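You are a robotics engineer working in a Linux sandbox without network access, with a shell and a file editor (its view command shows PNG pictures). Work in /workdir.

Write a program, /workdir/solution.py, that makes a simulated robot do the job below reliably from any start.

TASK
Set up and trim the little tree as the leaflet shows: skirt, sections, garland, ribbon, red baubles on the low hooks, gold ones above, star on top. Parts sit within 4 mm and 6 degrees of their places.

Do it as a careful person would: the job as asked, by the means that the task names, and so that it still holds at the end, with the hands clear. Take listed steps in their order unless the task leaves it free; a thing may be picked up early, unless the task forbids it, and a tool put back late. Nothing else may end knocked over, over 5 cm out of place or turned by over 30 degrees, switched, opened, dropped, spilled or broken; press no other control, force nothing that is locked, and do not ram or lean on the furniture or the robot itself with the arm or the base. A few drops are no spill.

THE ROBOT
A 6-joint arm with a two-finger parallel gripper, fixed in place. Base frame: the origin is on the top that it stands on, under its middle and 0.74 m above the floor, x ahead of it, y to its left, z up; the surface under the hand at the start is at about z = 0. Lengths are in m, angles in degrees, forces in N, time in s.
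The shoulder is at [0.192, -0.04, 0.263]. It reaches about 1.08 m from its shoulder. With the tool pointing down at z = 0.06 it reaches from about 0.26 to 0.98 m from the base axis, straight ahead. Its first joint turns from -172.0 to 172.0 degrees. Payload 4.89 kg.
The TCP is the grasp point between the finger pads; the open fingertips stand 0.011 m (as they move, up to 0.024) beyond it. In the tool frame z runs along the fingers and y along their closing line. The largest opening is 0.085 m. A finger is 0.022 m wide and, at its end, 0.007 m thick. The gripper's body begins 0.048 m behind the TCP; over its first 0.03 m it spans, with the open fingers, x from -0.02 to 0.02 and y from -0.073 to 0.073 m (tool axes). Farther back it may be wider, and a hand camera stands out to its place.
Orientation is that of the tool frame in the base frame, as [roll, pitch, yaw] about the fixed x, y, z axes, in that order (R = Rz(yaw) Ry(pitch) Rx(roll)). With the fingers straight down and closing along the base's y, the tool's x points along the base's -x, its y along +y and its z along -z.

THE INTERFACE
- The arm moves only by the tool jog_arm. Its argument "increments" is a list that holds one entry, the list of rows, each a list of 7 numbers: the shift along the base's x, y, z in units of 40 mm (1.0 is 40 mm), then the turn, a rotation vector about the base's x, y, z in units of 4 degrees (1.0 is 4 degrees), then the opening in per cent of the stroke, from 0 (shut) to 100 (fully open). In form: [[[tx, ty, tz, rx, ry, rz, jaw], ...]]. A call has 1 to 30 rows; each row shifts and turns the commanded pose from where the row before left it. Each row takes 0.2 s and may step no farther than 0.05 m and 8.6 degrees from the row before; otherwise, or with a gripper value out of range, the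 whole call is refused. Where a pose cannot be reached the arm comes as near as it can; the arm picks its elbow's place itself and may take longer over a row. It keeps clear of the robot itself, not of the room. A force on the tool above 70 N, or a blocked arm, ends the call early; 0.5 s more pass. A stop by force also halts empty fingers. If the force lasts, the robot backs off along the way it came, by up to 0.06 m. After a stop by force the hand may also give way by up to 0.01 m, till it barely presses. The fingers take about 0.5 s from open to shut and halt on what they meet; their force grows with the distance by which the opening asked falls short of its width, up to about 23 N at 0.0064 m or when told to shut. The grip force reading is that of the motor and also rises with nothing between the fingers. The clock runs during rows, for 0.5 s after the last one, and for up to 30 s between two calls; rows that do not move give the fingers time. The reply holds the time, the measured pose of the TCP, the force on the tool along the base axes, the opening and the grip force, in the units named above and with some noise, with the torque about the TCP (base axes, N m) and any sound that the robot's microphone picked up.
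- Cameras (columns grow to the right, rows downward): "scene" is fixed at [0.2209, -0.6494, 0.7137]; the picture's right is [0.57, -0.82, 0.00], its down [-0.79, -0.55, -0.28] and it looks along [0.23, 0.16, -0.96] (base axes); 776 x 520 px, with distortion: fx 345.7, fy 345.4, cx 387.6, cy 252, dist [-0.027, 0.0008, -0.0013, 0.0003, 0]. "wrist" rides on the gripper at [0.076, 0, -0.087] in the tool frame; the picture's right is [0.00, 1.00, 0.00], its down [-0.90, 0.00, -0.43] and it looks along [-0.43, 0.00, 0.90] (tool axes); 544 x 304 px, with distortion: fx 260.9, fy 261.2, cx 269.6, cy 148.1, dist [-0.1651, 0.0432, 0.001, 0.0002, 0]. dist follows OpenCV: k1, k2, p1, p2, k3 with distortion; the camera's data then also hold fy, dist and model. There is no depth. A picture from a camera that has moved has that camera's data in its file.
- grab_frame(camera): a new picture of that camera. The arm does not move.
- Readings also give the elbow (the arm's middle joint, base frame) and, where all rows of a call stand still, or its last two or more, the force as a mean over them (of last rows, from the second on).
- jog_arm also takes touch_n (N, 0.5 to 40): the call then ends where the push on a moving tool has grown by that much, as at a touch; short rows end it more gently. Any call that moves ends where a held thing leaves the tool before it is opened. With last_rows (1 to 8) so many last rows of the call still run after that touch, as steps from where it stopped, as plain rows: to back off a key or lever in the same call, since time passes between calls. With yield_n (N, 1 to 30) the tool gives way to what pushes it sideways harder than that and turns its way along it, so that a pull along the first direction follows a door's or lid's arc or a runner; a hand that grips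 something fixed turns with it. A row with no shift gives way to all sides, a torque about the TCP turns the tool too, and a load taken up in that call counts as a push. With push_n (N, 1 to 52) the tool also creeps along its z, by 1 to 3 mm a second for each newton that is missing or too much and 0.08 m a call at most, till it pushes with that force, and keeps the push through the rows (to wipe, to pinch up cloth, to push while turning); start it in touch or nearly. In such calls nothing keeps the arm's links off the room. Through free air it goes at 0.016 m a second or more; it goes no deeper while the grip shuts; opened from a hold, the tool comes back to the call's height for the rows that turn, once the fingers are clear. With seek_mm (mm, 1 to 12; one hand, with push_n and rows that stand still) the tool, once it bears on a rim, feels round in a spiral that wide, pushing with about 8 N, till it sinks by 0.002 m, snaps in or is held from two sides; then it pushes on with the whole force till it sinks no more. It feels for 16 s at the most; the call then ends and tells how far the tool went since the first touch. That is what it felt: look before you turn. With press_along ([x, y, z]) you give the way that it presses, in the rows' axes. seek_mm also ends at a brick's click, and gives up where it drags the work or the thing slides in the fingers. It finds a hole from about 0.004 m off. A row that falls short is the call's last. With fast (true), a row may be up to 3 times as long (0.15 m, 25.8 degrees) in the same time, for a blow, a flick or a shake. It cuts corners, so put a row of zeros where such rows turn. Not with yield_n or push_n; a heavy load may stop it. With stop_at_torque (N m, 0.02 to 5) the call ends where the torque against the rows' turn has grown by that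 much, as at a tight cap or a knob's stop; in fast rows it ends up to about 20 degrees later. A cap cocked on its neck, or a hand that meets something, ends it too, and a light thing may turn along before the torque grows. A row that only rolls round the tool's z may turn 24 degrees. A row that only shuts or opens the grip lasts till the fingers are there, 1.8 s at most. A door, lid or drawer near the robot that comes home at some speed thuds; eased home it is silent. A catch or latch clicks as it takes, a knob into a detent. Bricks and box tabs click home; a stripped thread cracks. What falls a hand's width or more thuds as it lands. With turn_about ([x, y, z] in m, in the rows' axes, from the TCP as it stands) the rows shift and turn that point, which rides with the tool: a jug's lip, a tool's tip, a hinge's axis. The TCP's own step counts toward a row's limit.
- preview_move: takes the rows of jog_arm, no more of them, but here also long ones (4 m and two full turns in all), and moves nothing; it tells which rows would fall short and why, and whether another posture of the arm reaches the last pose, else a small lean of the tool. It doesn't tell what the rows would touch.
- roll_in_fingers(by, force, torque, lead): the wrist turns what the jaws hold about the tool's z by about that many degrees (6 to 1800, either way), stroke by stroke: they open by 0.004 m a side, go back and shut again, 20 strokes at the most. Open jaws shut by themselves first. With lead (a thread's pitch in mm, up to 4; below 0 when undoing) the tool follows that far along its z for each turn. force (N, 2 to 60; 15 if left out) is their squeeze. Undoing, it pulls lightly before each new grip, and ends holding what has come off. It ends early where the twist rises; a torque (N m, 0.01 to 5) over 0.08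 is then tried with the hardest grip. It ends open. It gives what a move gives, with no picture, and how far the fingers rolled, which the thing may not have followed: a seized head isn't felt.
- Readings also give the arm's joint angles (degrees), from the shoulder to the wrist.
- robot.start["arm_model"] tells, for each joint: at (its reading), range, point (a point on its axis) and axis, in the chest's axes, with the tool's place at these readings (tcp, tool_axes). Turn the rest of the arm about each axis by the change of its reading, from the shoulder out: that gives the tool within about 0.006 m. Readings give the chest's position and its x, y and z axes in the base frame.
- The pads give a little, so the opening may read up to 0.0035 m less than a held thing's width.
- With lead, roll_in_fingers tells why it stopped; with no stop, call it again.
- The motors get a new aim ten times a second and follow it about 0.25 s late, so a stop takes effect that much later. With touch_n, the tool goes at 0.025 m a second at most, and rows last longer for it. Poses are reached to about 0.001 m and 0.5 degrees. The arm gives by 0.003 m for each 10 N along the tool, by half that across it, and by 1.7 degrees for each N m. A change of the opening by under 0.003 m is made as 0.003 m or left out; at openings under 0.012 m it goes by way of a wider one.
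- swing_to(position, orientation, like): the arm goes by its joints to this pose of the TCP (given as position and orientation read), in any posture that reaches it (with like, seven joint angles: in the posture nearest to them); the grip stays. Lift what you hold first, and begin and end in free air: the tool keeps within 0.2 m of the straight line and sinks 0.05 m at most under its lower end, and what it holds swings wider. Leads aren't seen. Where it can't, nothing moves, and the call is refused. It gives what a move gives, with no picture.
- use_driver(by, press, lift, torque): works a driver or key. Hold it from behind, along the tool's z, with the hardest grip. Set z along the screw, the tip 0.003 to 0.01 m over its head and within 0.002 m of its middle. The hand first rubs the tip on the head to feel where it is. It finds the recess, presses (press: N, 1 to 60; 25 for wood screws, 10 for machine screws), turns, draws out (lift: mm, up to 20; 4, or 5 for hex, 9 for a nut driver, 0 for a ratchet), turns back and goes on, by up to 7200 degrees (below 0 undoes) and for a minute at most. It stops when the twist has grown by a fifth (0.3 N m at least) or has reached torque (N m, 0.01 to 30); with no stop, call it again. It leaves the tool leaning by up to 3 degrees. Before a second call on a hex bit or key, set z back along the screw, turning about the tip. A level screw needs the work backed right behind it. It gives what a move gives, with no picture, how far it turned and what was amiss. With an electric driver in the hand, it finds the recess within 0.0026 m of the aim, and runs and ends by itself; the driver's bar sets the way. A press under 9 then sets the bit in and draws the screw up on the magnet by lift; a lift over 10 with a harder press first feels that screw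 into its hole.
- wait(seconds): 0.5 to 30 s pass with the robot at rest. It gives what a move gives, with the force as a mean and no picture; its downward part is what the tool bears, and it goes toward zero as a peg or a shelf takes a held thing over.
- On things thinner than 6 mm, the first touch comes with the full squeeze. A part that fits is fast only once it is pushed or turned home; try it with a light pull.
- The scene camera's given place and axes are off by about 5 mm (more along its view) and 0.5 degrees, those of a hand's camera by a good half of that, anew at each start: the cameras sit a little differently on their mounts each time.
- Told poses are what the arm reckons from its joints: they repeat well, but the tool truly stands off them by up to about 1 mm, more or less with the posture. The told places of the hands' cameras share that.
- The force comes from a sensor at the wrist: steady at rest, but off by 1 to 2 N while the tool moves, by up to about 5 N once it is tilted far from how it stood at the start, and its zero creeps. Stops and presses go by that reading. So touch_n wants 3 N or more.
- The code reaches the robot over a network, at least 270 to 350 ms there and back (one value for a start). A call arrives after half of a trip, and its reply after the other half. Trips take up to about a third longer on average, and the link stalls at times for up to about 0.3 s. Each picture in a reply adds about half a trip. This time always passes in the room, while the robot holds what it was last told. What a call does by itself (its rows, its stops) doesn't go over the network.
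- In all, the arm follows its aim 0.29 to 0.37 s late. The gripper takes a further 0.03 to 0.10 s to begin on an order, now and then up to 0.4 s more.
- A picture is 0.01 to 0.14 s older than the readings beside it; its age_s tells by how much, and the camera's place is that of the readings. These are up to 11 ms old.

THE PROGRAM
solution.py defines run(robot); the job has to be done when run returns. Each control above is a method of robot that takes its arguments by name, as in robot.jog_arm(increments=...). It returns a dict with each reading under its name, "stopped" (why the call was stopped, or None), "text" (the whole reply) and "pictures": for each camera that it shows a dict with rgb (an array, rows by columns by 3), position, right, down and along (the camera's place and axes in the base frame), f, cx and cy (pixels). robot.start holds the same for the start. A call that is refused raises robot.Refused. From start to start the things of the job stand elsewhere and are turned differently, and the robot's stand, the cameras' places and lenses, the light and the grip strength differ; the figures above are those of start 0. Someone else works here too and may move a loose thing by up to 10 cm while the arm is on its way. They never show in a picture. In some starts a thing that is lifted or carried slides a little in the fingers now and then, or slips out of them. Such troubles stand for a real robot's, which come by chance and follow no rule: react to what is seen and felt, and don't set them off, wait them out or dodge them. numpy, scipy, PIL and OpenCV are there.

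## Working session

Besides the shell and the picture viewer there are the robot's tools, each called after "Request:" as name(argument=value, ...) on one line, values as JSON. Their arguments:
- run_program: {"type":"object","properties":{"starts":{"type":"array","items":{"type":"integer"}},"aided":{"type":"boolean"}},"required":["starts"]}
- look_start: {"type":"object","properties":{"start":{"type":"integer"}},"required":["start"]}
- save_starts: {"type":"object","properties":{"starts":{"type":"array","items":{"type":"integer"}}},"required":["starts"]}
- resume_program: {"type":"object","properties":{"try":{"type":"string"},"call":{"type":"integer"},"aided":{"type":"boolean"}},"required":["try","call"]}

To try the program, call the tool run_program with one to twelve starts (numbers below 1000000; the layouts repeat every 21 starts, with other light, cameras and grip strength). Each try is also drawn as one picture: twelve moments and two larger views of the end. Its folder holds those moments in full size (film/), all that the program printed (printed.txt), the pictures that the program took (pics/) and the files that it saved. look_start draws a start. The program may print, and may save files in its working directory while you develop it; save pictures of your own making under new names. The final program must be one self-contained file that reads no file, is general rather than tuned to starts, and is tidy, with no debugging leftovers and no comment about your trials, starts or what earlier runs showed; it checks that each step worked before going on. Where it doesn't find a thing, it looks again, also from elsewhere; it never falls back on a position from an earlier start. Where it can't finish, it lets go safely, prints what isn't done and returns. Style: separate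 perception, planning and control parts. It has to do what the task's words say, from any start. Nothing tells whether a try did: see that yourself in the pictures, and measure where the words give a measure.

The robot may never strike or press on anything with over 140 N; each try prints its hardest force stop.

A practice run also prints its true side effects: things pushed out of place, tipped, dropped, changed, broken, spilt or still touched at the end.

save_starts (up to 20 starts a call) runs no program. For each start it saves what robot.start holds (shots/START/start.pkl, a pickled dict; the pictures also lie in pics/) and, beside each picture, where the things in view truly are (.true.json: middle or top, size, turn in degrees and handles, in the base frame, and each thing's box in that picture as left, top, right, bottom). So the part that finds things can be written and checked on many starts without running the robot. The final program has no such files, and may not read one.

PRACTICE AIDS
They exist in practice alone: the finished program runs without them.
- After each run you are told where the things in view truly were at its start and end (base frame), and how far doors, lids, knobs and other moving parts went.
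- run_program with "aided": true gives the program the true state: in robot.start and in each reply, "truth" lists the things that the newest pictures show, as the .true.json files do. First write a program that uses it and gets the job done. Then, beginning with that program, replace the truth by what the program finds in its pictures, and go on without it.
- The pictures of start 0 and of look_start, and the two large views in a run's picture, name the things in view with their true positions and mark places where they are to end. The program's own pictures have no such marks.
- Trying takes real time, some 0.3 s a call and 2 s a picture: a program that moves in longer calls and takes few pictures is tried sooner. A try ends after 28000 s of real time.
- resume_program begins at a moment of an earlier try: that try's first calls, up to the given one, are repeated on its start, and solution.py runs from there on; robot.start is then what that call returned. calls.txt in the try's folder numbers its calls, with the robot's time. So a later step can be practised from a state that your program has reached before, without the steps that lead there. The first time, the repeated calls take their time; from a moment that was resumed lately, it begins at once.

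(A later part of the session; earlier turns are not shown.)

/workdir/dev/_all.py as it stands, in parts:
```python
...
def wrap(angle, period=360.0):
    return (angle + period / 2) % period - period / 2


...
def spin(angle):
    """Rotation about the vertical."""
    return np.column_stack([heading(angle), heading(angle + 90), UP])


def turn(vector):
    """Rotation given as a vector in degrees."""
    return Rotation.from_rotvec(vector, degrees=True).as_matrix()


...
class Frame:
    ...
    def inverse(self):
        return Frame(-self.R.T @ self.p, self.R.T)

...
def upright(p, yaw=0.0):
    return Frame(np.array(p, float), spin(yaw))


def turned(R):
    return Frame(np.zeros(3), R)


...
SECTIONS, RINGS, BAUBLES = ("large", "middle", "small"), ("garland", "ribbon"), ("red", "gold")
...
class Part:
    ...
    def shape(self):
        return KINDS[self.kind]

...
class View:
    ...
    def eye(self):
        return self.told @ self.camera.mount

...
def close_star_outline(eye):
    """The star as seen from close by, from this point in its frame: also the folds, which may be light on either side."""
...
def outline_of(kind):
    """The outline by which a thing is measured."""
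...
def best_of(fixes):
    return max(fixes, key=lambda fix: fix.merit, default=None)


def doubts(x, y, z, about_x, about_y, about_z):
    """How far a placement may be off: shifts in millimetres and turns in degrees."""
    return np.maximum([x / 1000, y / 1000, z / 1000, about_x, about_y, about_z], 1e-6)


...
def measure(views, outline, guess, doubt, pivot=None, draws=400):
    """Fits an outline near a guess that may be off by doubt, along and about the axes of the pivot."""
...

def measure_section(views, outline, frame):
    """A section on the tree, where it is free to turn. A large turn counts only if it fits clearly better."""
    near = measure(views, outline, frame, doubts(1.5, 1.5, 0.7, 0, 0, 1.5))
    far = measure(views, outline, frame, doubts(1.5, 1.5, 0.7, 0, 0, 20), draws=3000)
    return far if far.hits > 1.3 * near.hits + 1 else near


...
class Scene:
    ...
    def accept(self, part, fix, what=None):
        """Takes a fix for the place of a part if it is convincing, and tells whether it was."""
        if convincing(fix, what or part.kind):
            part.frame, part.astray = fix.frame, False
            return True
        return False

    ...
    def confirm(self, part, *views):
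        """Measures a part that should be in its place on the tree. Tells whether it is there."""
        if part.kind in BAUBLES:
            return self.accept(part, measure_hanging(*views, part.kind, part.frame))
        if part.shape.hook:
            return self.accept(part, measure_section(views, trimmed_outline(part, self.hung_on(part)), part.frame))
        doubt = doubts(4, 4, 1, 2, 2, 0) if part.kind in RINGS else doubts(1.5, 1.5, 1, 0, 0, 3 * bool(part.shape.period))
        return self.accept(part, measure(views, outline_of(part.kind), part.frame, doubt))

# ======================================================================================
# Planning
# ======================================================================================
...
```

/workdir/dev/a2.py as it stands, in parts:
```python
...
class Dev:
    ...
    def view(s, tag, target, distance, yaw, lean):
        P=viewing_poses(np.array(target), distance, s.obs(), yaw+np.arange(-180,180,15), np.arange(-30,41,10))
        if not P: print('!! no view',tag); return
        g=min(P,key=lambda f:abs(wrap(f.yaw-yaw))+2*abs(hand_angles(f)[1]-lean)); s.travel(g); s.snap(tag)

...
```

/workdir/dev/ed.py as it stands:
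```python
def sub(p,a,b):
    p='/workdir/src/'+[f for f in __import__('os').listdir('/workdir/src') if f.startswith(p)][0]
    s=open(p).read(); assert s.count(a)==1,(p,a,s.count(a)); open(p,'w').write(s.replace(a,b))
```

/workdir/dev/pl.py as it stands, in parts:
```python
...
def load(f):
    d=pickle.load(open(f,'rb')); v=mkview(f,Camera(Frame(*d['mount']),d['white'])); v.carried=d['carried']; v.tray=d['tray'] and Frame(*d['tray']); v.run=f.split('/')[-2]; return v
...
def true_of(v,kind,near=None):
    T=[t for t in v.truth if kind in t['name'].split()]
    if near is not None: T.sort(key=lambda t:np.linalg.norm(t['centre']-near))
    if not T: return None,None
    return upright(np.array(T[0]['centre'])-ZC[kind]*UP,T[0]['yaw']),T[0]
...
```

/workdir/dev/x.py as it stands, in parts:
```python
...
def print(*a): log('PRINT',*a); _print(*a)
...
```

```bash
cd /workdir && cat src/30_plan.py
```

```text
# ======================================================================================
# Planning
# ======================================================================================

FROM_ABOVE = -20.0         # the hand's lean at which the camera looks straight down
APPROACH = 0.045           # how far the hand goes straight before a grip


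def solve_arm(p, R):
    """Joint angles and link points for many hand poses; NaN where a pose is out of reach."""
    z = R[:, :, 2]
    wrist = p - TOOL_LENGTH * z
    w = wrist - SHOULDER
    with np.errstate(invalid="ignore"):
        q1 = np.arctan2(w[:, 1], w[:, 0]) - np.arcsin(WRIST_OFFSET / np.hypot(w[:, 0], w[:, 1]))
        out, side = heading(np.degrees(q1)), heading(np.degrees(q1) + 90)
        q5 = np.arccos(np.sum(z * side, 1))
        slope = np.arctan2(np.sum(z * out, 1), z[:, 2]) % (2 * np.pi) - np.pi / 2
        link = np.sin(slope)[:, None] * out + np.cos(slope)[:, None] * UP
        reach, rise = np.sum((w - WRIST_LINK * link) * out, 1), (w - WRIST_LINK * link)[:, 2]
        q3 = np.arccos((reach ** 2 + rise ** 2 - UPPER_ARM ** 2 - FOREARM ** 2) / (2 * UPPER_ARM * FOREARM))
    q2 = np.arctan2(reach, rise) - np.arctan2(FOREARM * np.sin(q3), UPPER_ARM + FOREARM * np.cos(q3))
    q6 = np.arctan2(np.sum(np.cross(-link, R[:, :, 0]) * z, 1), np.sum(-link * R[:, :, 0], 1))
    angles = np.degrees(np.stack([q1, q2, q3, q2 + q3 - slope + np.pi / 2, q5, q6], 1))
    elbow = SHOULDER + UPPER_ARM * (np.sin(q2)[:, None] * out + np.cos(q2)[:, None] * UP)
    return angles, (wrist, link, side, elbow)


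def arm_spheres(wrist, link, side, elbow):
    """Spheres (poses, spheres, 4) round the wrist links, and round the forearm and upper arm."""
    def chain(a, b, r0, r1, n):
        t = np.linspace(0, 1, n)[None, :, None]
        return np.concatenate([a[:, None] * (1 - t) + b[:, None] * t,
                               np.broadcast_to(r0 + (r1 - r0) * t, (len(a), n, 1))], 2)
    knee = wrist - WRIST_LINK * link
    near = [chain(wrist, knee - 0.02 * link, 0.044, 0.044, 4), chain(knee, knee - 0.15 * side, 0.044, 0.044, 5)]
    far = [chain(knee - 0.127 * side, elbow, 0.042, 0.052, 11),
           chain(elbow + 0.14 * side, SHOULDER + 0.14 * side, 0.074, 0.078, 9)]
    return np.concatenate(near, 1), np.concatenate(far, 1)


def mast_room(p, wrist, link, side, elbow):
    """How much further the arm keeps from the mast on its stand than the robot demands."""
    knee = wrist - WRIST_LINK * link
    end = knee - 0.127 * side
    guards = [(p, 0.16), (elbow + 0.035 * side, 0.111)] + [(knee - along * side, 0.076) for along in (0.0, 0.075, 0.15)]
    guards += [(end + share * (elbow - end), keep) for share, keep in ((1 / 6, 0.105), (1 / 2, 0.076), (5 / 6, 0.091))]
    return np.min([np.linalg.norm(point[:, :2] - MAST, axis=1) - keep for point, keep in guards], 0)


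def hand_spheres(gap):
    """Spheres in the tool frame that cover the fingers, the gripper's body and the camera."""
    g, tip = gap / 2, fingertip(gap)
    fingers, body = [], []
    for s in (-1, 1):
        for x in (-1, 1):
            fingers += [(0.0078 * x, s * (g + 0.0035), tip - 0.003 - 0.009 * k, 0.0036) for k in range(4)]
            fingers += [(0.004 * x, s * (g + 0.008), tip - back, 0.0047) for back in (0.012, 0.022, 0.032)]
            fingers += [(0.011 * x, s * (g + 0.008), tip - 0.046, 0.0085),
                        (0.005 * x, s * (g + 0.024), tip - 0.048, 0.008)]
        joint, driver = np.array([g + 0.024, tip - 0.048]), np.array([0.061, -0.072 - 0.25 * g])
        for t, x, radius in ((0.2, -0.005, 0.009), (0.2, 0.005, 0.009), (0.4, 0, 0.012), (0.7, 0, 0.012), (1.0, 0, 0.012)):
            y, z = joint + t * (driver - joint)
            body.append((x, s * y, z, radius))
        body += [(0, s * 0.018, -0.07, 0.022), (0, s * 0.018, -0.09, 0.025),
                 (-0.042, s * 0.008, -0.094, 0.016), (-0.042, s * 0.008, -0.11, 0.016)]
    body += [(0, 0, -z, 0.04) for z in np.arange(0.13, 0.28, 0.028)]
    body += [(0.082, 0, -0.099, 0.021), (0.055, 0, -0.115, 0.014)]
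    return np.array(fingers + body)


def load_spheres(kind, held):
    """Spheres in the tool frame that cover a part in the hand."""
    return placed_spheres(part_spheres(kind), *stacked([held]))[0]


class Obstacles:
    """Distances, up to FAR, from spheres to the table, the robot's stand, the leaflet, the tray and the parts."""
    FAR = 0.05

    def __init__(self, parts, tray=None, leaflet=None, ground=0.0):
        self.ground = ground
        self.boxes = [PLATE]
        if tray is not None:
            self.boxes.append((tray.raised(TRAY_HALF[2]), TRAY_HALF))
        if leaflet is not None:
            sheet = leaflet @ Frame(np.zeros(3), turn([0, -LEAFLET_LEAN, 0])) @ upright([-0.02, 0, LEAFLET_HEIGHT / 2])
            self.boxes.append((sheet, np.array([0.025, LEAFLET_WIDTH / 2 + 0.015, LEAFLET_HEIGHT / 2 + 0.003])))
        self.parts = [part for part in parts if part.frame is not None]

    def clearance(self, spheres):
        """Least distance for each pose, given spheres as (poses, spheres, 4)."""
        rooms = [np.minimum((spheres[..., 2] - spheres[..., 3]).min(1), self.FAR)]
        rooms += [box_clearance(*box, spheres) for box in self.boxes] + [part_clearance(part, spheres) for part in self.parts]
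        return np.minimum.reduce(rooms)


def box_clearance(frame, half, spheres):
    """Least distance from a box for each pose, given spheres as (poses, spheres, 4)."""
    d = np.abs((spheres[..., :3].reshape(-1, 3) - frame.p) @ frame.R) - half
    outside = np.maximum(d, 0)
    distances = np.sqrt(np.einsum("ij,ij->i", outside, outside)) + np.minimum(d.max(1), 0)
    return (distances.reshape(spheres.shape[:2]) - spheres[..., 3]).min(1)


def part_clearance(part, spheres):
    """Least distance from one part for each pose, given spheres as (poses, spheres, 4)."""
    strokes, extras = np.array(part.shape.outline), np.array(part_extras(part.kind)).reshape(-1, 4)
    size = max(np.hypot(strokes[:, 0:4:2], strokes[:, 1:4:2]).max(), np.linalg.norm(extras[:, :3], axis=1).max(initial=0))
    offsets = spheres[..., :3] - part.frame.p
    near = np.einsum("nki,nki->nk", offsets, offsets) < (size + spheres[..., 3] + Obstacles.FAR) ** 2
    local = offsets[near] @ part.frame.R
    r, z = np.hypot(local[:, 0], local[:, 1]), local[:, 2]
    best = (pair_distances(local, extras[:, :3]) - extras[:, 3]).min(1, initial=1.0)
    for r0, z0, r1, z1, thick in strokes:
        dr, dz = r1 - r0, z1 - z0
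        t = np.clip(((r - r0) * dr + (z - z0) * dz) / (dr * dr + dz * dz + 1e-12), 0, 1)
        best = np.minimum(best, np.hypot(r - r0 - t * dr, z - z0 - t * dz) - thick)
    distances = np.full(near.shape, Obstacles.FAR)
    distances[near] = best - spheres[..., 3][near]
    return distances.min(1)


def pair_distances(a, b):
    squares = np.sum(a * a, -1)[..., :, None] + np.sum(b * b, -1)[..., None, :] - 2 * a @ np.swapaxes(b, -1, -2)
    return np.sqrt(np.maximum(squares, 0))


def placed_spheres(spheres, p, R):
    centres = spheres[:, :3] @ np.swapaxes(R, 1, 2) + p[:, None]
    return np.concatenate([centres, np.broadcast_to(spheres[:, 3:], (len(p), len(spheres), 1))], 2)


def sphere_clearance(a, b):
    return (pair_distances(a[..., :3], b[..., :3]) - a[..., 3:] - b[..., None, :, 3]).min((1, 2))


def body_room(hand, near, far):
    """How much further hand and arm keep from the rest of the robot than it demands."""
    return np.minimum.reduce([sphere_clearance(hand, far) - 0.01, sphere_clearance(hand, COLUMN) - 0.012,
                              sphere_clearance(near, COLUMN) - 0.024, box_clearance(*PLATE, hand) - 0.002,
                              box_clearance(*PLATE, np.concatenate([near, far[:, :4]], 1)) - 0.025])


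def clearances(poses, gap, obstacles, load=None):
    """For each hand pose the least distance of robot and load from everything; -1 if out of reach.

    Coming close to the robot's own limits, for which it reckons with open fingers, counts as a small distance.
    """
    p, R = stacked(poses)
    angles, links = solve_arm(p, R)
    slack = np.minimum(0.003 * np.minimum(angles - JOINT_LOW, JOINT_HIGH - angles).min(1), mast_room(p, *links))
    good, result = slack > 0, np.full(len(poses), -1.0)
    if not good.any():
        return result
    near, far = arm_spheres(*(link[good] for link in links))
    hand, open_hand = (placed_spheres(np.vstack([hand_spheres(g)] + ([] if load is None else [load])), p[good], R[good]) for g in (gap, STROKE))
    slack = np.minimum(slack[good], body_room(open_hand, near, far))
    room = np.minimum.reduce([obstacles.clearance(hand), (hand[..., 2] - hand[..., 3]).min(1) - obstacles.ground,
                              obstacles.clearance(np.concatenate([near, far], 1)) - 0.01, 2 * slack - 0.003])
    result[good] = np.where(slack > -0.004, room, -1)
    return result


def straight(a, b, step=0.01, angle=3.0):
    """Poses along the straight way from a (left out) to b."""
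    spin_by = Rotation.from_matrix(b.R @ a.R.T).as_rotvec(degrees=True)
    n = int(np.ceil(max(np.linalg.norm(b.p - a.p) / step, np.linalg.norm(spin_by) / angle, 1)))
    t = np.arange(1, n + 1)[:, None] / n
    return [Frame(p, R @ a.R) for p, R in zip(a.p + t * (b.p - a.p), turn(t * spin_by))]


def polar(pose):
    """A hand pose as radius, azimuth, height, yaw from the azimuth, lean and roll."""
    yaw, lean, roll = hand_angles(pose)
    wrist = pose.p - TOOL_LENGTH * pose.R[:, 2] - SHOULDER
    forbidden = bearing(wrist) - np.degrees(np.arcsin(min(1, WRIST_OFFSET / np.hypot(*wrist[:2]))))
    azimuth = bearing(pose.p - SHOULDER)
    return np.array([np.hypot(*(pose.p - SHOULDER)[:2]), azimuth, pose.p[2],
                     (yaw - forbidden) % 360 + forbidden - azimuth, lean, roll])


def polar_poses(nodes):
    radius, azimuth, z, yaw, lean, roll = np.array(nodes).T
    points = SHOULDER * [1, 1, 0] + radius[:, None] * heading(azimuth) + z[:, None] * UP
    return [Frame(p, R) for p, R in zip(points, hand_turns(azimuth + yaw, lean, roll))]


def polar_way(nodes):
    steps = []
    for a, b in zip(nodes, nodes[1:]):
        d = np.abs(b - a)
        length = np.linalg.norm([d[0], np.radians(d[1]) * max(a[0], b[0]), d[2]])
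        n = int(np.ceil(max(length / 0.012, (d[1] + d[3]) / 6, d[4] / 5, d[5] / 5)))
        steps += [a + (b - a) * k / n for k in range(1, n + 1)]
    return polar_poses(steps or nodes)


def candidate_ways(start, goal):
    """Nodes of ways from start to goal, the shortest first. They rise, swing wide, straighten the hand or sidestep."""
    a, b = polar(start), polar(goal)
    heights = [0.0] + [z for z in np.arange(0.08, 0.56, 0.04) if z > min(a[2], b[2])]
    rng = np.random.default_rng(0)

    def nodes(first, last, height, radius, straighten):
        way = np.array([a, first, first, first, last, last, last, b])
        way[2:6, 2] = np.maximum(way[2:6, 2], height)
        if radius:
            way[3:5, 0] = radius
        if straighten:
            way[3:5, 4:] = 0.0
        return way

    def sidestep(pose):
        if rng.random() < 0.5:
            return polar(pose.backed(rng.choice([0.0, 0.0, 0.03, 0.06, 0.1])))
        node = polar(pose.shifted(rng.uniform(0.02, 0.09) * heading(rng.uniform(0, 360)) + rng.uniform(0, 0.02) * UP))
        if rng.random() < 0.5:
            node[2:5] += rng.uniform(0, 0.06), rng.uniform(-25, 25), -rng.uniform(0, 0.6) * node[4]
        return node

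    def length(way):
        steps = np.diff(way, axis=0)
        return np.linalg.norm(steps[:, :3] * [1, np.radians(a[0] + b[0]) / 2, 1], axis=1).sum() + 0.001 * np.abs(steps[:, 4]).sum()

    ways = [nodes(a, b, *style) for style in product(heights, (0, 0.55), (False, True))]
    ways += [nodes(sidestep(start), sidestep(goal), rng.choice(heights), rng.choice([0, 0, 0, 0.35, 0.42, 0.55, 0.7]), k % 3 == 0)
             for k in range(400)]
    return sorted(ways, key=length)


def way_out(pose, room_of):
    """Nodes of a way on which the hand works itself out of a narrow place, step by step upwards and towards more room."""
    nodes, rng = [polar(pose)], np.random.default_rng(0)
    for _ in range(12):
        steps = nodes[-1] + rng.uniform(-1, 1, (150, 6)) * [0.012, 1.5, 0.012, 6, 5, 3]
        nodes.append(steps[np.argmax(room_of(polar_poses(steps)) + 0.1 * steps[:, 2] - 1e-4 * np.abs(steps[:, 4:]).sum(1))])
    return nodes


def all_candidates(start, goal, room_of):
    """Nodes of the plain ways, and then of those that begin and end by working out of narrow places."""
    yield from candidate_ways(start, goal)
    first, last = way_out(start, room_of), way_out(goal, room_of)[::-1]
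    for nodes in candidate_ways(*polar_poses([first[-1], last[0]])):
        yield np.vstack([first, nodes, last])


def clear_ways(start, goal, gap, obstacles, load=None):
    """Clear ways for the hand that go over or round things where they must: the roomy ones first, by length."""
    room_of = partial(clearances, gap=gap, obstacles=obstacles, load=load)
    ends = room_of([start, goal])
    if ends[1] <= -1:
        return

    def lack(way):
        """The share of the wanted room that the way lacks. Close to its ends it may be as near to things as they are."""
        points = np.array([pose.p for pose in way])
        needed, wanted = (np.minimum(*[max(room, -0.01) - 0.002 + gain * np.linalg.norm(points - end.p, axis=1)
                                       for room, end in zip(ends, (start, goal))]).clip(max=most)
                          for gain, most in ((0.12, 0.0), (0.25, 0.025)))
        room = room_of(way)
        return np.inf if np.any(room < needed) else np.max((wanted - room) / np.maximum(wanted, 0.004))

    narrow, least = [], np.inf
    for nodes in all_candidates(start, goal, room_of):
        way = polar_way(nodes)[:-1] + [goal]
        angles, _ = solve_arm(*stacked([start] + way))
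        if not np.all(np.abs(np.diff(angles, axis=0)) < 25) or lack(way[::4]) >= least:
            continue
        short = lack(way)
        if short <= 0:
            yield way
        elif short < least:
            narrow, least = [way] + narrow, short
    yield from narrow


def withdrawing_ways(pose, gap, obstacles, load):
    """Short ways out of a narrow place, the best first: up or back, or else to a side."""
    outwards = [pose.raised(0.04), pose.backed(0.04), pose.backed(0.03).raised(0.02)]
    ways = [straight(pose, end, 0.005) for end in outwards + [pose.shifted(0.03 * direction) for direction in all_round(30)[:16]]]
    merits = [np.minimum(clearances(way, gap, obstacles, load), 0.01).mean() + 0.004 * (k < len(outwards)) for k, way in enumerate(ways)]
    return [ways[k] for k in np.argsort(merits)[::-1]]


def viewing_poses(target, distance, yaw, lean, obstacles, loose_yaw=None):
    """Clear hand poses from which the camera sees the target above the fingers, the best first.

    They look as nearly as they can like a hand at yaw and lean. With loose_yaw only the line of sight
    counts, and the hand rather stays near that yaw.
    """
    sight = CAMERA_AT + distance * turn([0, 6, 0]) @ CAMERA_LOOKS
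    poses = [hand_pose(target, yaw + a, b) for a in np.arange(-180, 180, 15) for b in lean % 10 + np.arange(-60, 51, 10)]
    poses = [pose.shifted(-pose.R @ sight) for pose in poses]
    line_of_sight, wanted = unit(sight - CAMERA_AT), hand_pose(target, yaw, lean)

    def cost(pose):
        askew = np.degrees(np.linalg.norm((pose.R - wanted.R) @ line_of_sight))
        return askew + (0.5 * abs(wrap(pose.yaw - yaw)) if loose_yaw is None else 0.04 * abs(wrap(pose.yaw - loose_yaw)))

    rooms = np.minimum(clearances(poses, 0.0, obstacles), clearances(poses, STROKE, obstacles))
    return sorted((pose for pose, room in zip(poses, rooms) if room > 0.022), key=cost)


def slanting_poses(target, distance, yaw, obstacles, blinds):
    """Clear hand poses that look down aslant at a target, the best first: near this yaw, and with no blinds in the way."""
    poses = [pose for further in (0.0, 0.05) for pose in viewing_poses(target, distance + further, yaw, FROM_ABOVE, obstacles)]
    if not poses:
        return []
    lines = np.array([pose(CAMERA_AT) - target for pose in poses])
    rays = target + unit(lines)[:, None] * np.arange(0.03, 0.2, 0.01)[:, None]
    hidden = blinds.clearance(np.concatenate([rays, np.zeros_like(rays[..., :1])], -1)) < 0.012
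    costs = 100 * hidden + np.abs(np.degrees(np.arccos(unit(lines)[:, 2])) - 40) + 600 * np.linalg.norm(lines, axis=1)
    costs += [0.05 * abs(wrap(pose.yaw - yaw)) + 0.3 * abs(hand_angles(pose)[1]) for pose in poses]
    return [poses[k] for k in np.argsort(costs)]


def checking_views(part, axis):
    """Target, distance, yaw and lean of the views in which a part on the tree can be checked."""
    if part.kind in BAUBLES:
        outward = bearing(part.frame.p - axis)
        return [(part.frame(0.05 * UP), 0.22, outward, 30)] + [(part.middle, 0.2, outward + side, 25) for side in (25, -25)]
    if part.kind == "star":
        return [(part.middle, 0.18, part.frame.yaw + side, lean) for side, lean in ((0, 10), (180, 10), (90, 30), (270, 30))]
    if part.kind == "small":
        return [(part.frame(0.03 * UP), 0.3, yaw, 30) for yaw in (180, 90, 0, -90)]
    return [(part.frame.p, 0.2 + 1.1 * part.shape.radius, 90 * k, FROM_ABOVE + 12 * k) for k in range(4)]


def effort(a, b):
    """Roughly how far the hand has to go between two poses, in metres."""
    d = polar(b) - polar(a)
    return float(np.linalg.norm(b.p - a.p) + 0.002 * (abs(d[1] + d[3]) + abs(d[4]) + abs(d[5])))
```

```bash
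cd /workdir && cat > /tmp/t33.py <<'EOF'
exec(open('/workdir/dev/pl.py').read())
fs=sorted(glob.glob('/workdir/runs/05[01567]_*/p*_star_stack_check_place.pkl')+glob.glob('/workdir/runs/04[0-3]_*/p*_star_stack_check_place.pkl'))
R=[]
offs=np.arange(-24,25,6)
for f in fs:
    v=load(f); T,t=true_of(v,'star')
    if T is None or abs(T.p[2]-0.294)>0.003: continue
    P=v.parts['star'].frame; row=[]
    for off in offs:
        G=upright(P.p,P.yaw+wrap(T.yaw-P.yaw,180)+off+1.5)
        b=measure([v],close_star_outline(G.inverse()(v.eye.p)),G,doubts(1.5,1.5,1,0,0,4),draws=200)
        row+=[(wrap(b.frame.yaw-T.yaw,180),b.merit)]
    R.append(row)
R=np.array(R); print(len(R))
best=R[np.arange(len(R)),R[:,:,1].argmax(1)]
print(np.round(best[:,0],1))
good=np.abs(R[:,:,0])<3
ratio=np.where(good,R[:,:,1],0).max(1)/np.where(~good,R[:,:,1],0).max(1)
print(np.round(np.sort(ratio),2))
print(good.mean(0))
EOF
time python3 /tmp/t33.py
```

```text
50
[ 0.6  0.4  0.6 -0.4 -0.8  0.8 -2.3  1.2  1.  -0.2 -0.9 -0.7 -1.7  0.6  0.1 -0.2  0.1 -0.  -4.1  0.1 -1.  -1.4 -0.2 -0.6 -0.2  1.  -0.1 -0.4  1.1  2.   1.2 -0.6  0.5 -0.2 -0.2 -1.8  0.3  0.1 -0.2
 -0.2  0.3  0.2  0.1  0.2 -1.1 -0.3 -0.2  2.7  0.1  0.4]
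[1.   1.01 1.02 1.03 1.03 1.05 1.06 1.08 1.08 1.08 1.09 1.09 1.1  1.11 1.11 1.12 1.13 1.16 1.17 1.17 1.17 1.19 1.19 1.19 1.2  1.2  1.22 1.22 1.23 1.24 1.25 1.26 1.26 1.26 1.27 1.28 1.29 1.29 1.29
 1.3  1.3  1.32 1.32 1.34 1.36 1.37 1.37 1.38 1.5  1.6 ]
[0.   0.   0.36 1.   1.   0.9  0.06 0.   0.  ]
real	0m26.266s
user	0m26.339s
sys	0m0.104s
```

```bash
cd /workdir && cat > /tmp/e1.py <<'EOF'
exec(open('/workdir/dev/ed.py').read())
sub('24','''def measure_section(views, outline, frame):''','''def measure_crown(view, frame):
    """The star on the tree's top, where it is free to turn. A large turn counts only if it fits clearly better."""
    near, *far = (measure([view], close_star_outline(guess.inverse()(view.eye.p)), guess, doubts(1.5, 1.5, 1, 0, 0, 5))
                  for guess in (frame @ turned(spin(angle)) for angle in (0, -10, 10, -20, 20)))
    return best_of(far) if best_of(far).merit > 1.06 * near.merit else near


def measure_section(views, outline, frame):''')
sub('28','''        doubt = doubts(4, 4, 1, 2, 2, 0) if part.kind in RINGS else doubts(1.5, 1.5, 1, 0, 0, 3 * bool(part.shape.period))
        return self.accept(part, measure(views, outline_of(part.kind), part.frame, doubt))''','''        doubt = doubts(4, 4, 1, 2, 2, 0) if part.kind in RINGS else doubts(1.5, 1.5, 1, 0, 0, 3 * bool(part.shape.period))
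        fix = measure(views, outline_of(part.kind), part.frame, doubt)
        if part.kind == "star":
            fix = replace(fix, frame=measure_crown(*views, part.frame).frame)
        return self.accept(part, fix)''')
EOF
python3 /tmp/e1.py; dev/mk.sh; cat > /tmp/t33.py <<'EOF'
exec(open('/workdir/dev/pl.py').read())
fs=sorted(glob.glob('/workdir/runs/05[01567]_*/p*_star_stack_check_place.pkl')+glob.glob('/workdir/runs/04[0-3]_*/p*_star_stack_check_place.pkl'))
R=[]
for f in fs:
    v=load(f); T,t=true_of(v,'star')
    if T is None or abs(T.p[2]-0.294)>0.003: continue
    P=v.parts['star'].frame; row=[]
    for off in (0,4,-4,8,-13):
        G=upright(P.p,P.yaw+wrap(T.yaw-P.yaw,180)+off)
        row+=[wrap(measure_crown(v,G).frame.yaw-T.yaw,180)]
    R.append(row)
R=np.array(R); print(len(R)); print(np.round(np.sqrt((R**2).mean(0)),1)); print(np.round(np.abs(R).max(0),1)); print((np.abs(R)>3).sum(0))
EOF
time python3 /tmp/t33.py; cat src/35_grips.py
```

```text
50
[0.8 0.6 0.7 2.2 3. ]
[ 3.6  1.6  2.4 11.4 14.6]
[1 0 0 2 2]


@dataclass(frozen=True, eq=False)
class Grip:
    hand: Frame        # in the frame of the part
    width: float
    opening: float     # before the grip
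    release: float     # opening that lets it go
    cost: float
    sink: float = 0.0  # how far the loosened fingers have to slide down before they can open
    retreat: float = 0.06      # how far the hand then goes straight back

    @property
    def held(self):
        return self.hand.inverse()


def pinch(point, yaw, lean, width, depth=0.0, roll=0.0):
    """The hand with its fingertips this deep past a point."""
    hand = Frame(np.array(point, float), turn(roll * heading(yaw)) @ hand_turns(yaw, lean, 0.0))
    return hand.backed(fingertip(width) - depth)


def dip(lean):
    """How far the corner of a leaning fingertip lies below its middle."""
    return 0.011 * abs(np.sin(np.radians(lean)))


def trunk_grips(kind):
    lowest, width, leans = {"skirt": (0.029, 0.033, (0, 15, -15)), "large": (0.058, 0.019, (0, 15, 25, 35, -20)),
                            "middle": (0.0525, 0.019, (0, 15, 25, -20)), "small": (0.076, 0.010, (0, 20, -20))}[kind]
    for lean, yaw in product(leans, np.arange(0.0, 360, 15)):
        yield Grip(pinch((lowest + dip(lean)) * UP, yaw, lean, width), width, width + 0.024, width + 0.018,
                   0.006 * abs(lean) + 0.1 * (lean < 0))


def ring_grips(kind):
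    """By the wall, with the pads flat on it."""
    for lean, yaw, side in product((0, -15, 15, -25, 25, -35, 35, -45, 45), np.arange(0.0, 360, 15), (1, -1)):
        if kind == "garland":
            point = 0.064 * heading(yaw) + (0.002 + dip(lean)) * UP
            yield Grip(pinch(point, yaw + 90 * side, lean, 0.011), 0.011, 0.03, 0.021, 0.03 * abs(lean))
        else:
            up_wall = UP * np.cos(np.radians(RIBBON_SLOPE)) - heading(yaw) * np.sin(np.radians(RIBBON_SLOPE))
            point = 0.0508 * heading(yaw) + (0.0095 + dip(lean)) * up_wall - 0.00015 * lean * heading(yaw + 90 * side)
            yield Grip(pinch(point, yaw + 90 * side, lean, 0.004, roll=-side * RIBBON_SLOPE), 0.004, 0.015, 0.013, 0.006 * abs(lean))


def ball_grip(centre, yaw, lean, roll, cost):
    """By a bauble's ball, near the lower corner of the pads."""
    hand = pinch(centre, yaw, lean, 0.028, 0.004, roll)
    return Grip(hand.shifted(-0.004 * np.sign(lean) * hand.R[:, 0]), 0.028, 0.0345, 0.037, cost, retreat=0.045)


def bauble_grips(kind):
    """With the loop between or beside the fingers. Those in which the camera sees the loop edge on cost most."""
    for lean, askew, side in product((26, 33, 41, 49, -26, -33, -41, -49, -57, -65), (0, -15, 15, -30, 30, -45, 45), (90, -90)):
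        cost = 0.01 * abs(askew) + 0.004 * abs(abs(lean) - 35) + 0.3 * (lean < 0) + 0.4 * (-45 < lean < -30)
        yield ball_grip(BALL_RADIUS * UP, side + askew, lean, 0.0, cost)


def spare_grips(part):
    """Grips for a part that has fallen. Those for a bauble are from above whichever way it lies, clear of its loop."""
    if part.tipped:
        return [Grip(pinch(0.078 * UP, yaw, lean, 0.010, 0.007), 0.010, 0.026, 0.028, 0.05 * abs(lean))
                for lean, yaw in product((50, -50, 60, -60, 70, -70), np.arange(0.0, 360, 10))]
    if part.kind in SECTIONS:
        return grips_for(part.kind)
    if part.kind == "star":
        return [star_front_grip(way * lean, side, askew)
                for lean, way, side, askew in product((68, 80, 94, 108, 122), (1, -1), (90, -90), (0, 12, -12, 24, -24))]
    leans = (0, 13, 20, 26, 33, 41, 49, 57, 65, 72)
    grips = [ball_grip(part.middle, yaw, lean, roll, 0.6 + 0.03 * abs(roll))
             for lean, yaw, roll in product(np.unique([leans, np.negative(leans)]), np.arange(0, 360, 7.5), (0, 8, -8))]
    rooms = part_clearance(part, placed_spheres(hand_spheres(grips[0].width), *stacked([grip.hand for grip in grips])))
    return [replace(grip, hand=part.frame.inverse() @ grip.hand) for grip, room in zip(grips, rooms) if room > -0.001]


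def star_front_grip(lean, side, askew):
    """By the sleeve, under the points."""
    hand = pinch(0.0118 * UP, side + askew, lean, 0.018, 0.003)
    return Grip(hand, 0.018, 0.026, 0.028, 1.5 + 0.04 * abs(askew), sink=0.007, retreat=0.021)


def star_grips(kind):
    """By the sleeve: with a finger on each face of the star, or else from the front, under its points.

    Those in which the camera looks down the star's axis cost more.
    """
    for lean, askew, side in product((15, 30, 45, 55, 65, -15, -30, -45, -55, -65), (0, -12, 12, -20, 20), (0, 180)):
        if abs(askew) < 15 or abs(lean) > 50:
            yield Grip(pinch((0.006 + dip(lean)) * UP, side + askew, lean, 0.018), 0.018, 0.03, 0.026,
                       0.004 * abs(lean - 20) + 0.03 * abs(askew) + 0.3 * (-50 < lean < -20))
    for lean, side, askew in product((-68, 68, -80, 80), (90, -90), (0, 6, -6, 12, -12)):
        yield star_front_grip(lean, side, askew)


@cache
def grips_for(kind):
    maker = ring_grips if kind in RINGS else bauble_grips if kind in BAUBLES else star_grips if kind == "star" else trunk_grips
    return list(maker(kind))


def threading_shifts(out):
    """Where a bauble passes, from its place on a hook that points out: its loop goes over the tip, inwards, and down."""
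    return [along * out + up * UP for along, up in ((0.032, 0.0188), (0.016, 0.0188), (0, 0.0095), (0, 0.0015))]


def hanging_entries(section, k):
    """Ways of a bauble on to a hook, one for each way round."""
    hung = hung_frame(section, k)
    return [[hung.shifted(shift) @ turned(spin(side)) for shift in threading_shifts(-hung.R[:, 1])] for side in (0, 180)]


def stacking_entries(kind, tree):
    """Ways of a part down the tree's axis, one for each turn that it may have there."""
    shape = KINDS[kind]
    above, rest = (0.075, 0.005 + 0.002 * (kind == "ribbon")) if kind in RINGS else (shape.sleeve + (0.035 if kind == "skirt" else 0.012), 0.0)
    yaws = np.arange(0, 360, 90 if shape.period >= 90 else 15)
    return [[tree @ upright((shape.seat + z) * UP, yaw) for z in (above, (above + rest) / 2, rest)] for yaw in yaws]


def resting_frames(kind, pockets, places):
    """A part as it rests on these places of the table, and a bauble upright in these pockets."""
    rest = STAR_LYING if kind == "star" else BAUBLE_LYING if kind in BAUBLES else upright(0.001 * UP)
    frames = [upright(place, yaw) @ rest @ turned(spin(side)) for place, yaw, side in product(places, range(0, 360, 90), (0, 180))]
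    return frames + [upright(pocket, yaw) for pocket, yaw in product(pockets, range(0, 360, 30)) if kind in BAUBLES]


def staging_frames(bauble, places):
    """A bauble, tilted as it is now, on these places of the table with its loop pointing away from the robot."""
    lying = bauble.frame.shifted(BALL_RADIUS * UP - bauble.middle)
    return [upright(place, bearing(place - SHOULDER) - bearing(lying.R[:, 2]) + aside) @ lying
            for place, aside in product(places, (0, 45, -45))]


def pushing_ways(point, direction, run_up, obstacles):
    """Clear ways on which the side of the shut fingers comes down and then pushes along a direction up to a point."""
    for roll, side in product((0, 20, -20, 35, -35, 50, -50), (1, -1)):
        hand = hand_pose(point - 0.011 * direction, bearing(side * direction), 0.0, roll).backed(fingertip(0.0))
        start = hand.shifted(-run_up * direction)
        way = [start.backed(APPROACH), start.backed(APPROACH / 2), start, hand]
        if clearances(way[:-1], 0.0, obstacles).min() > 0.001:
            yield way


def risk(room):
    """What a clearance costs: nothing when it is ample, without limit when things overlap."""
    return np.where(room < -0.003, np.inf, 2 * np.exp(-np.maximum(room, -0.003) / 0.004) + np.exp(-np.abs(room) / 0.02))


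def leaving_poses(part, hand):
    """The way on which the hand takes a part from where it rests."""
    if part.hook is not None:
        return [hand.shifted(shift) for shift in threading_shifts(-heading(part.frame.yaw + 90))[-2::-1]]
    if part.kind in BAUBLES:
        return [hand.raised(0.009), hand.raised(0.009).backed(0.025)]
    return [hand.raised(0.008), hand.raised(0.03 if part.kind == "star" else 0.02)]


def placing_poses(entry, grip):
    """The hand's way in with a part, and its way out again."""
    hands = [frame @ grip.hand for frame in entry]
    return hands + [hands[-1].backed(grip.retreat * k / 3) for k in (1, 2, 3)]


def rooms(groups, gap, obstacles, spots=(), loads=None):
    """The least clearance in each of several equally long groups of hand poses.

    Column 0 is that from the obstacles; one more column follows for each of the parts in spots.
    """
    poses = [pose for group in groups for pose in group]
    columns = [clearances(poses, gap, obstacles)]
    if spots:
        hand = placed_spheres(hand_spheres(gap), *stacked(poses))
        columns += [part_clearance(spot, hand) for spot in spots]
    least = np.stack(columns, 1).reshape(len(groups), -1, len(columns)).min(1)
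    if loads is not None:
        least = np.minimum(least, np.stack([obstacles.clearance(loads)] + [part_clearance(s, loads) for s in spots], 1))
    return least


def taking_rooms(part, grips, obstacles, spots=()):
    """The rooms of the hand and of the lifted part for each grip. A bauble's loop needs room all along its way."""
    hands = [part.frame @ grip.hand for grip in grips]
    groups = [[hand.backed(APPROACH * k / 4) for k in range(5)] + leaving_poses(part, hand) for hand in hands]
    p, R = stacked([group[-1] @ grip.held for group, grip in zip(groups, grips)])
    loads = [placed_spheres(part_spheres(part.kind), p, R)]
    if part.kind in BAUBLES and part.hook is None:
        lifted = leaving_poses(part, part.frame)[0].p
        loads += [placed_spheres(np.array(part_extras(part.kind)), lifted + share * (p - lifted), R) for share in (0, 0.25, 0.5, 0.75)]
    return rooms(groups, grips[0].opening, obstacles, spots, np.concatenate(loads, 1))


def placing_costs(entries, grip, obstacles):
    return risk(rooms([placing_poses(entry, grip) for entry in entries], grip.release, obstacles)[:, 0])


def rank_entries(entries, grip, obstacles, hand):
    """Those entries that are clear, the roomiest and the nearest to the hand first."""
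    costs = placing_costs(entries, grip, obstacles) + [0.1 * effort(hand, entry[0] @ grip.hand) for entry in entries]
    return [entries[k] for k in np.argsort(costs) if np.isfinite(costs[k])]


def eased_entries(entries, grip, planned, obstacles):
    """Clear entries for a bauble that sits aslant in the hand. Where room is short, it goes on its hook aslant."""
    slant = Rotation.from_matrix(planned.hand.R @ grip.held.R).as_rotvec(degrees=True)
    top, ranked = upright((LOOP_Z + LOOP_RADIUS) * UP), []
    for share, entry in product((0.0, 0.3, 0.6, 1.0), entries):
        entry = [frame @ top @ turned(turn(share * slant)) @ top.inverse() for frame in entry]
        ranked.append((placing_costs([entry], grip, obstacles)[0] + 0.1 * share * np.linalg.norm(slant), entry))
    return [entry for cost, entry in sorted(ranked, key=lambda item: item[0]) if np.isfinite(cost)]


def rank_grips(part, grips, entries, obstacles, count):
    """The best grips for a part, each after its cost: the hand is clear both where it takes it and where it sets it."""
    costs = risk(taking_rooms(part, grips, obstacles)[:, 0]) + [grip.cost for grip in grips] if grips else []
    ranked = []
    for k in np.argsort(costs):
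        if np.isinf(costs[k]) or (len(ranked) >= count and costs[k] > ranked[count - 1][0]):
            break
        cost = costs[k] + placing_costs(entries, grips[k], obstacles).min()
        if np.isfinite(cost):
            ranked = sorted(ranked + [(cost, grips[k])], key=lambda item: item[0])
    return ranked[:count]


EASY_COST, SHIFTING_COST = 3.3, 7.0        # of a grip with room to spare, and of setting a bauble down elsewhere first


def hanging_grips(part, entries, obstacles):
    """The grips with which a bauble is better hung at once than set down elsewhere first."""
    ranked = rank_grips(part, grips_for(part.kind), entries, obstacles, 10)
    if not ranked or ranked[0][0] > EASY_COST:
        ranked += rank_grips(part, spare_grips(part), entries, obstacles, 10)
    return [grip for cost, grip in ranked if cost < SHIFTING_COST]


def resting_entries(part, pockets, places, entries, obstacles):
    """Ever wider choices of ways to set a part down.

    First come those after which it is easiest to take for one of its entries; the last only bring it into the open.
    """
    grips, frames = grips_for(part.kind), resting_frames(part.kind, pockets, places)
    later = np.array([grip.cost + placing_costs(entries, grip, obstacles).min() for grip in grips])
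    grips, later = list(compress(grips, later <= later.min() + 3.0)), later[later <= later.min() + 3.0]
    costs = np.array([np.min(later + risk(taking_rooms(replace(part, frame=frame), grips, obstacles)[:, 0])) for frame in frames])
    choices = [list(compress(frames, costs < costs.min() + slack)) for slack in (1.0, 4.0)]
    if part.kind in BAUBLES:
        choices.append(staging_frames(part, places))
    return [[[frame.raised(0.03), frame.raised(0.002)] for frame in choice] for choice in choices if choice]


def plan_hanging(baubles, section, hooks, obstacles):
    """The choices of bauble and hook to go on with, each after the cost of hanging them all.

    The obstacles leave these baubles out.
    """
    grips = grips_for(baubles[0].kind)
    entries = [hanging_entries(section, k) for k in hooks]
    spots = baubles + [Part("", baubles[0].kind, pair[0][-1]) for pair in entries]
    taking = [taking_rooms(bauble, grips, obstacles, spots) for bauble in baubles]
    hanging = [rooms([placing_poses(pair[int(grip.hand.R[1, 2] < 0)], grip) for grip in grips], grips[0].release, obstacles, spots,
                     np.array([[(*frame(BALL_RADIUS * UP), BALL_RADIUS) for frame in pair[0]]])) for pair in entries]
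    own = np.array([grip.cost for grip in grips])
    suits_lying = np.array([abs(hand_angles(grip.hand)[1]) > 40 for grip in grips])

    @cache
    def options(left, free):
        found = []
        for b, h in product(left, free):
            present = [0] + [1 + k for k in left - {b}] + [1 + len(baubles) + k for k in range(len(hooks)) if k not in free]
            placing = own + risk(hanging[h][:, present].min(1))
            at_once = np.min(placing + risk(taking[b][:, present].min(1)))
            by_shifting = SHIFTING_COST + min(placing[suits_lying].min(), placing.min() + 4.0, 50.0)
            later = options(left - {b}, free - {h})
            found.append((min(at_once, by_shifting) + (0.99 * later[0][0] if later else 0), b, h))
        return sorted(found)

    return [(cost, baubles[b], hooks[h]) for cost, b, h in options(frozenset(range(len(baubles))), frozenset(range(len(hooks))))]


def trimming_cost(tree, trinkets, tray, leaflet):
    """How hard it will be to hang all baubles on the tree if it stands and is turned like this."""
    built = {kind: Part(kind, kind, tree.raised(KINDS[kind].seat)) for kind in ("skirt",) + SECTIONS + RINGS}
    total = 0.0
    for kind, waiting in (("red", ("gold", "star")), ("gold", ("star",))):
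        others = list(built.values()) + [part for part in trinkets if part.kind in waiting]
        if kind == "gold":
            others += [Part("", "red", hung_frame(built["large"], k)) for k in range(4)]
        baubles = [part for part in trinkets if part.kind == kind]
        total += plan_hanging(baubles, built[TIER[kind]], range(4), Obstacles(others, tray, leaflet))[0][0]
    return total
real	1m52.488s
user	1m46.273s
sys	0m4.665s
```

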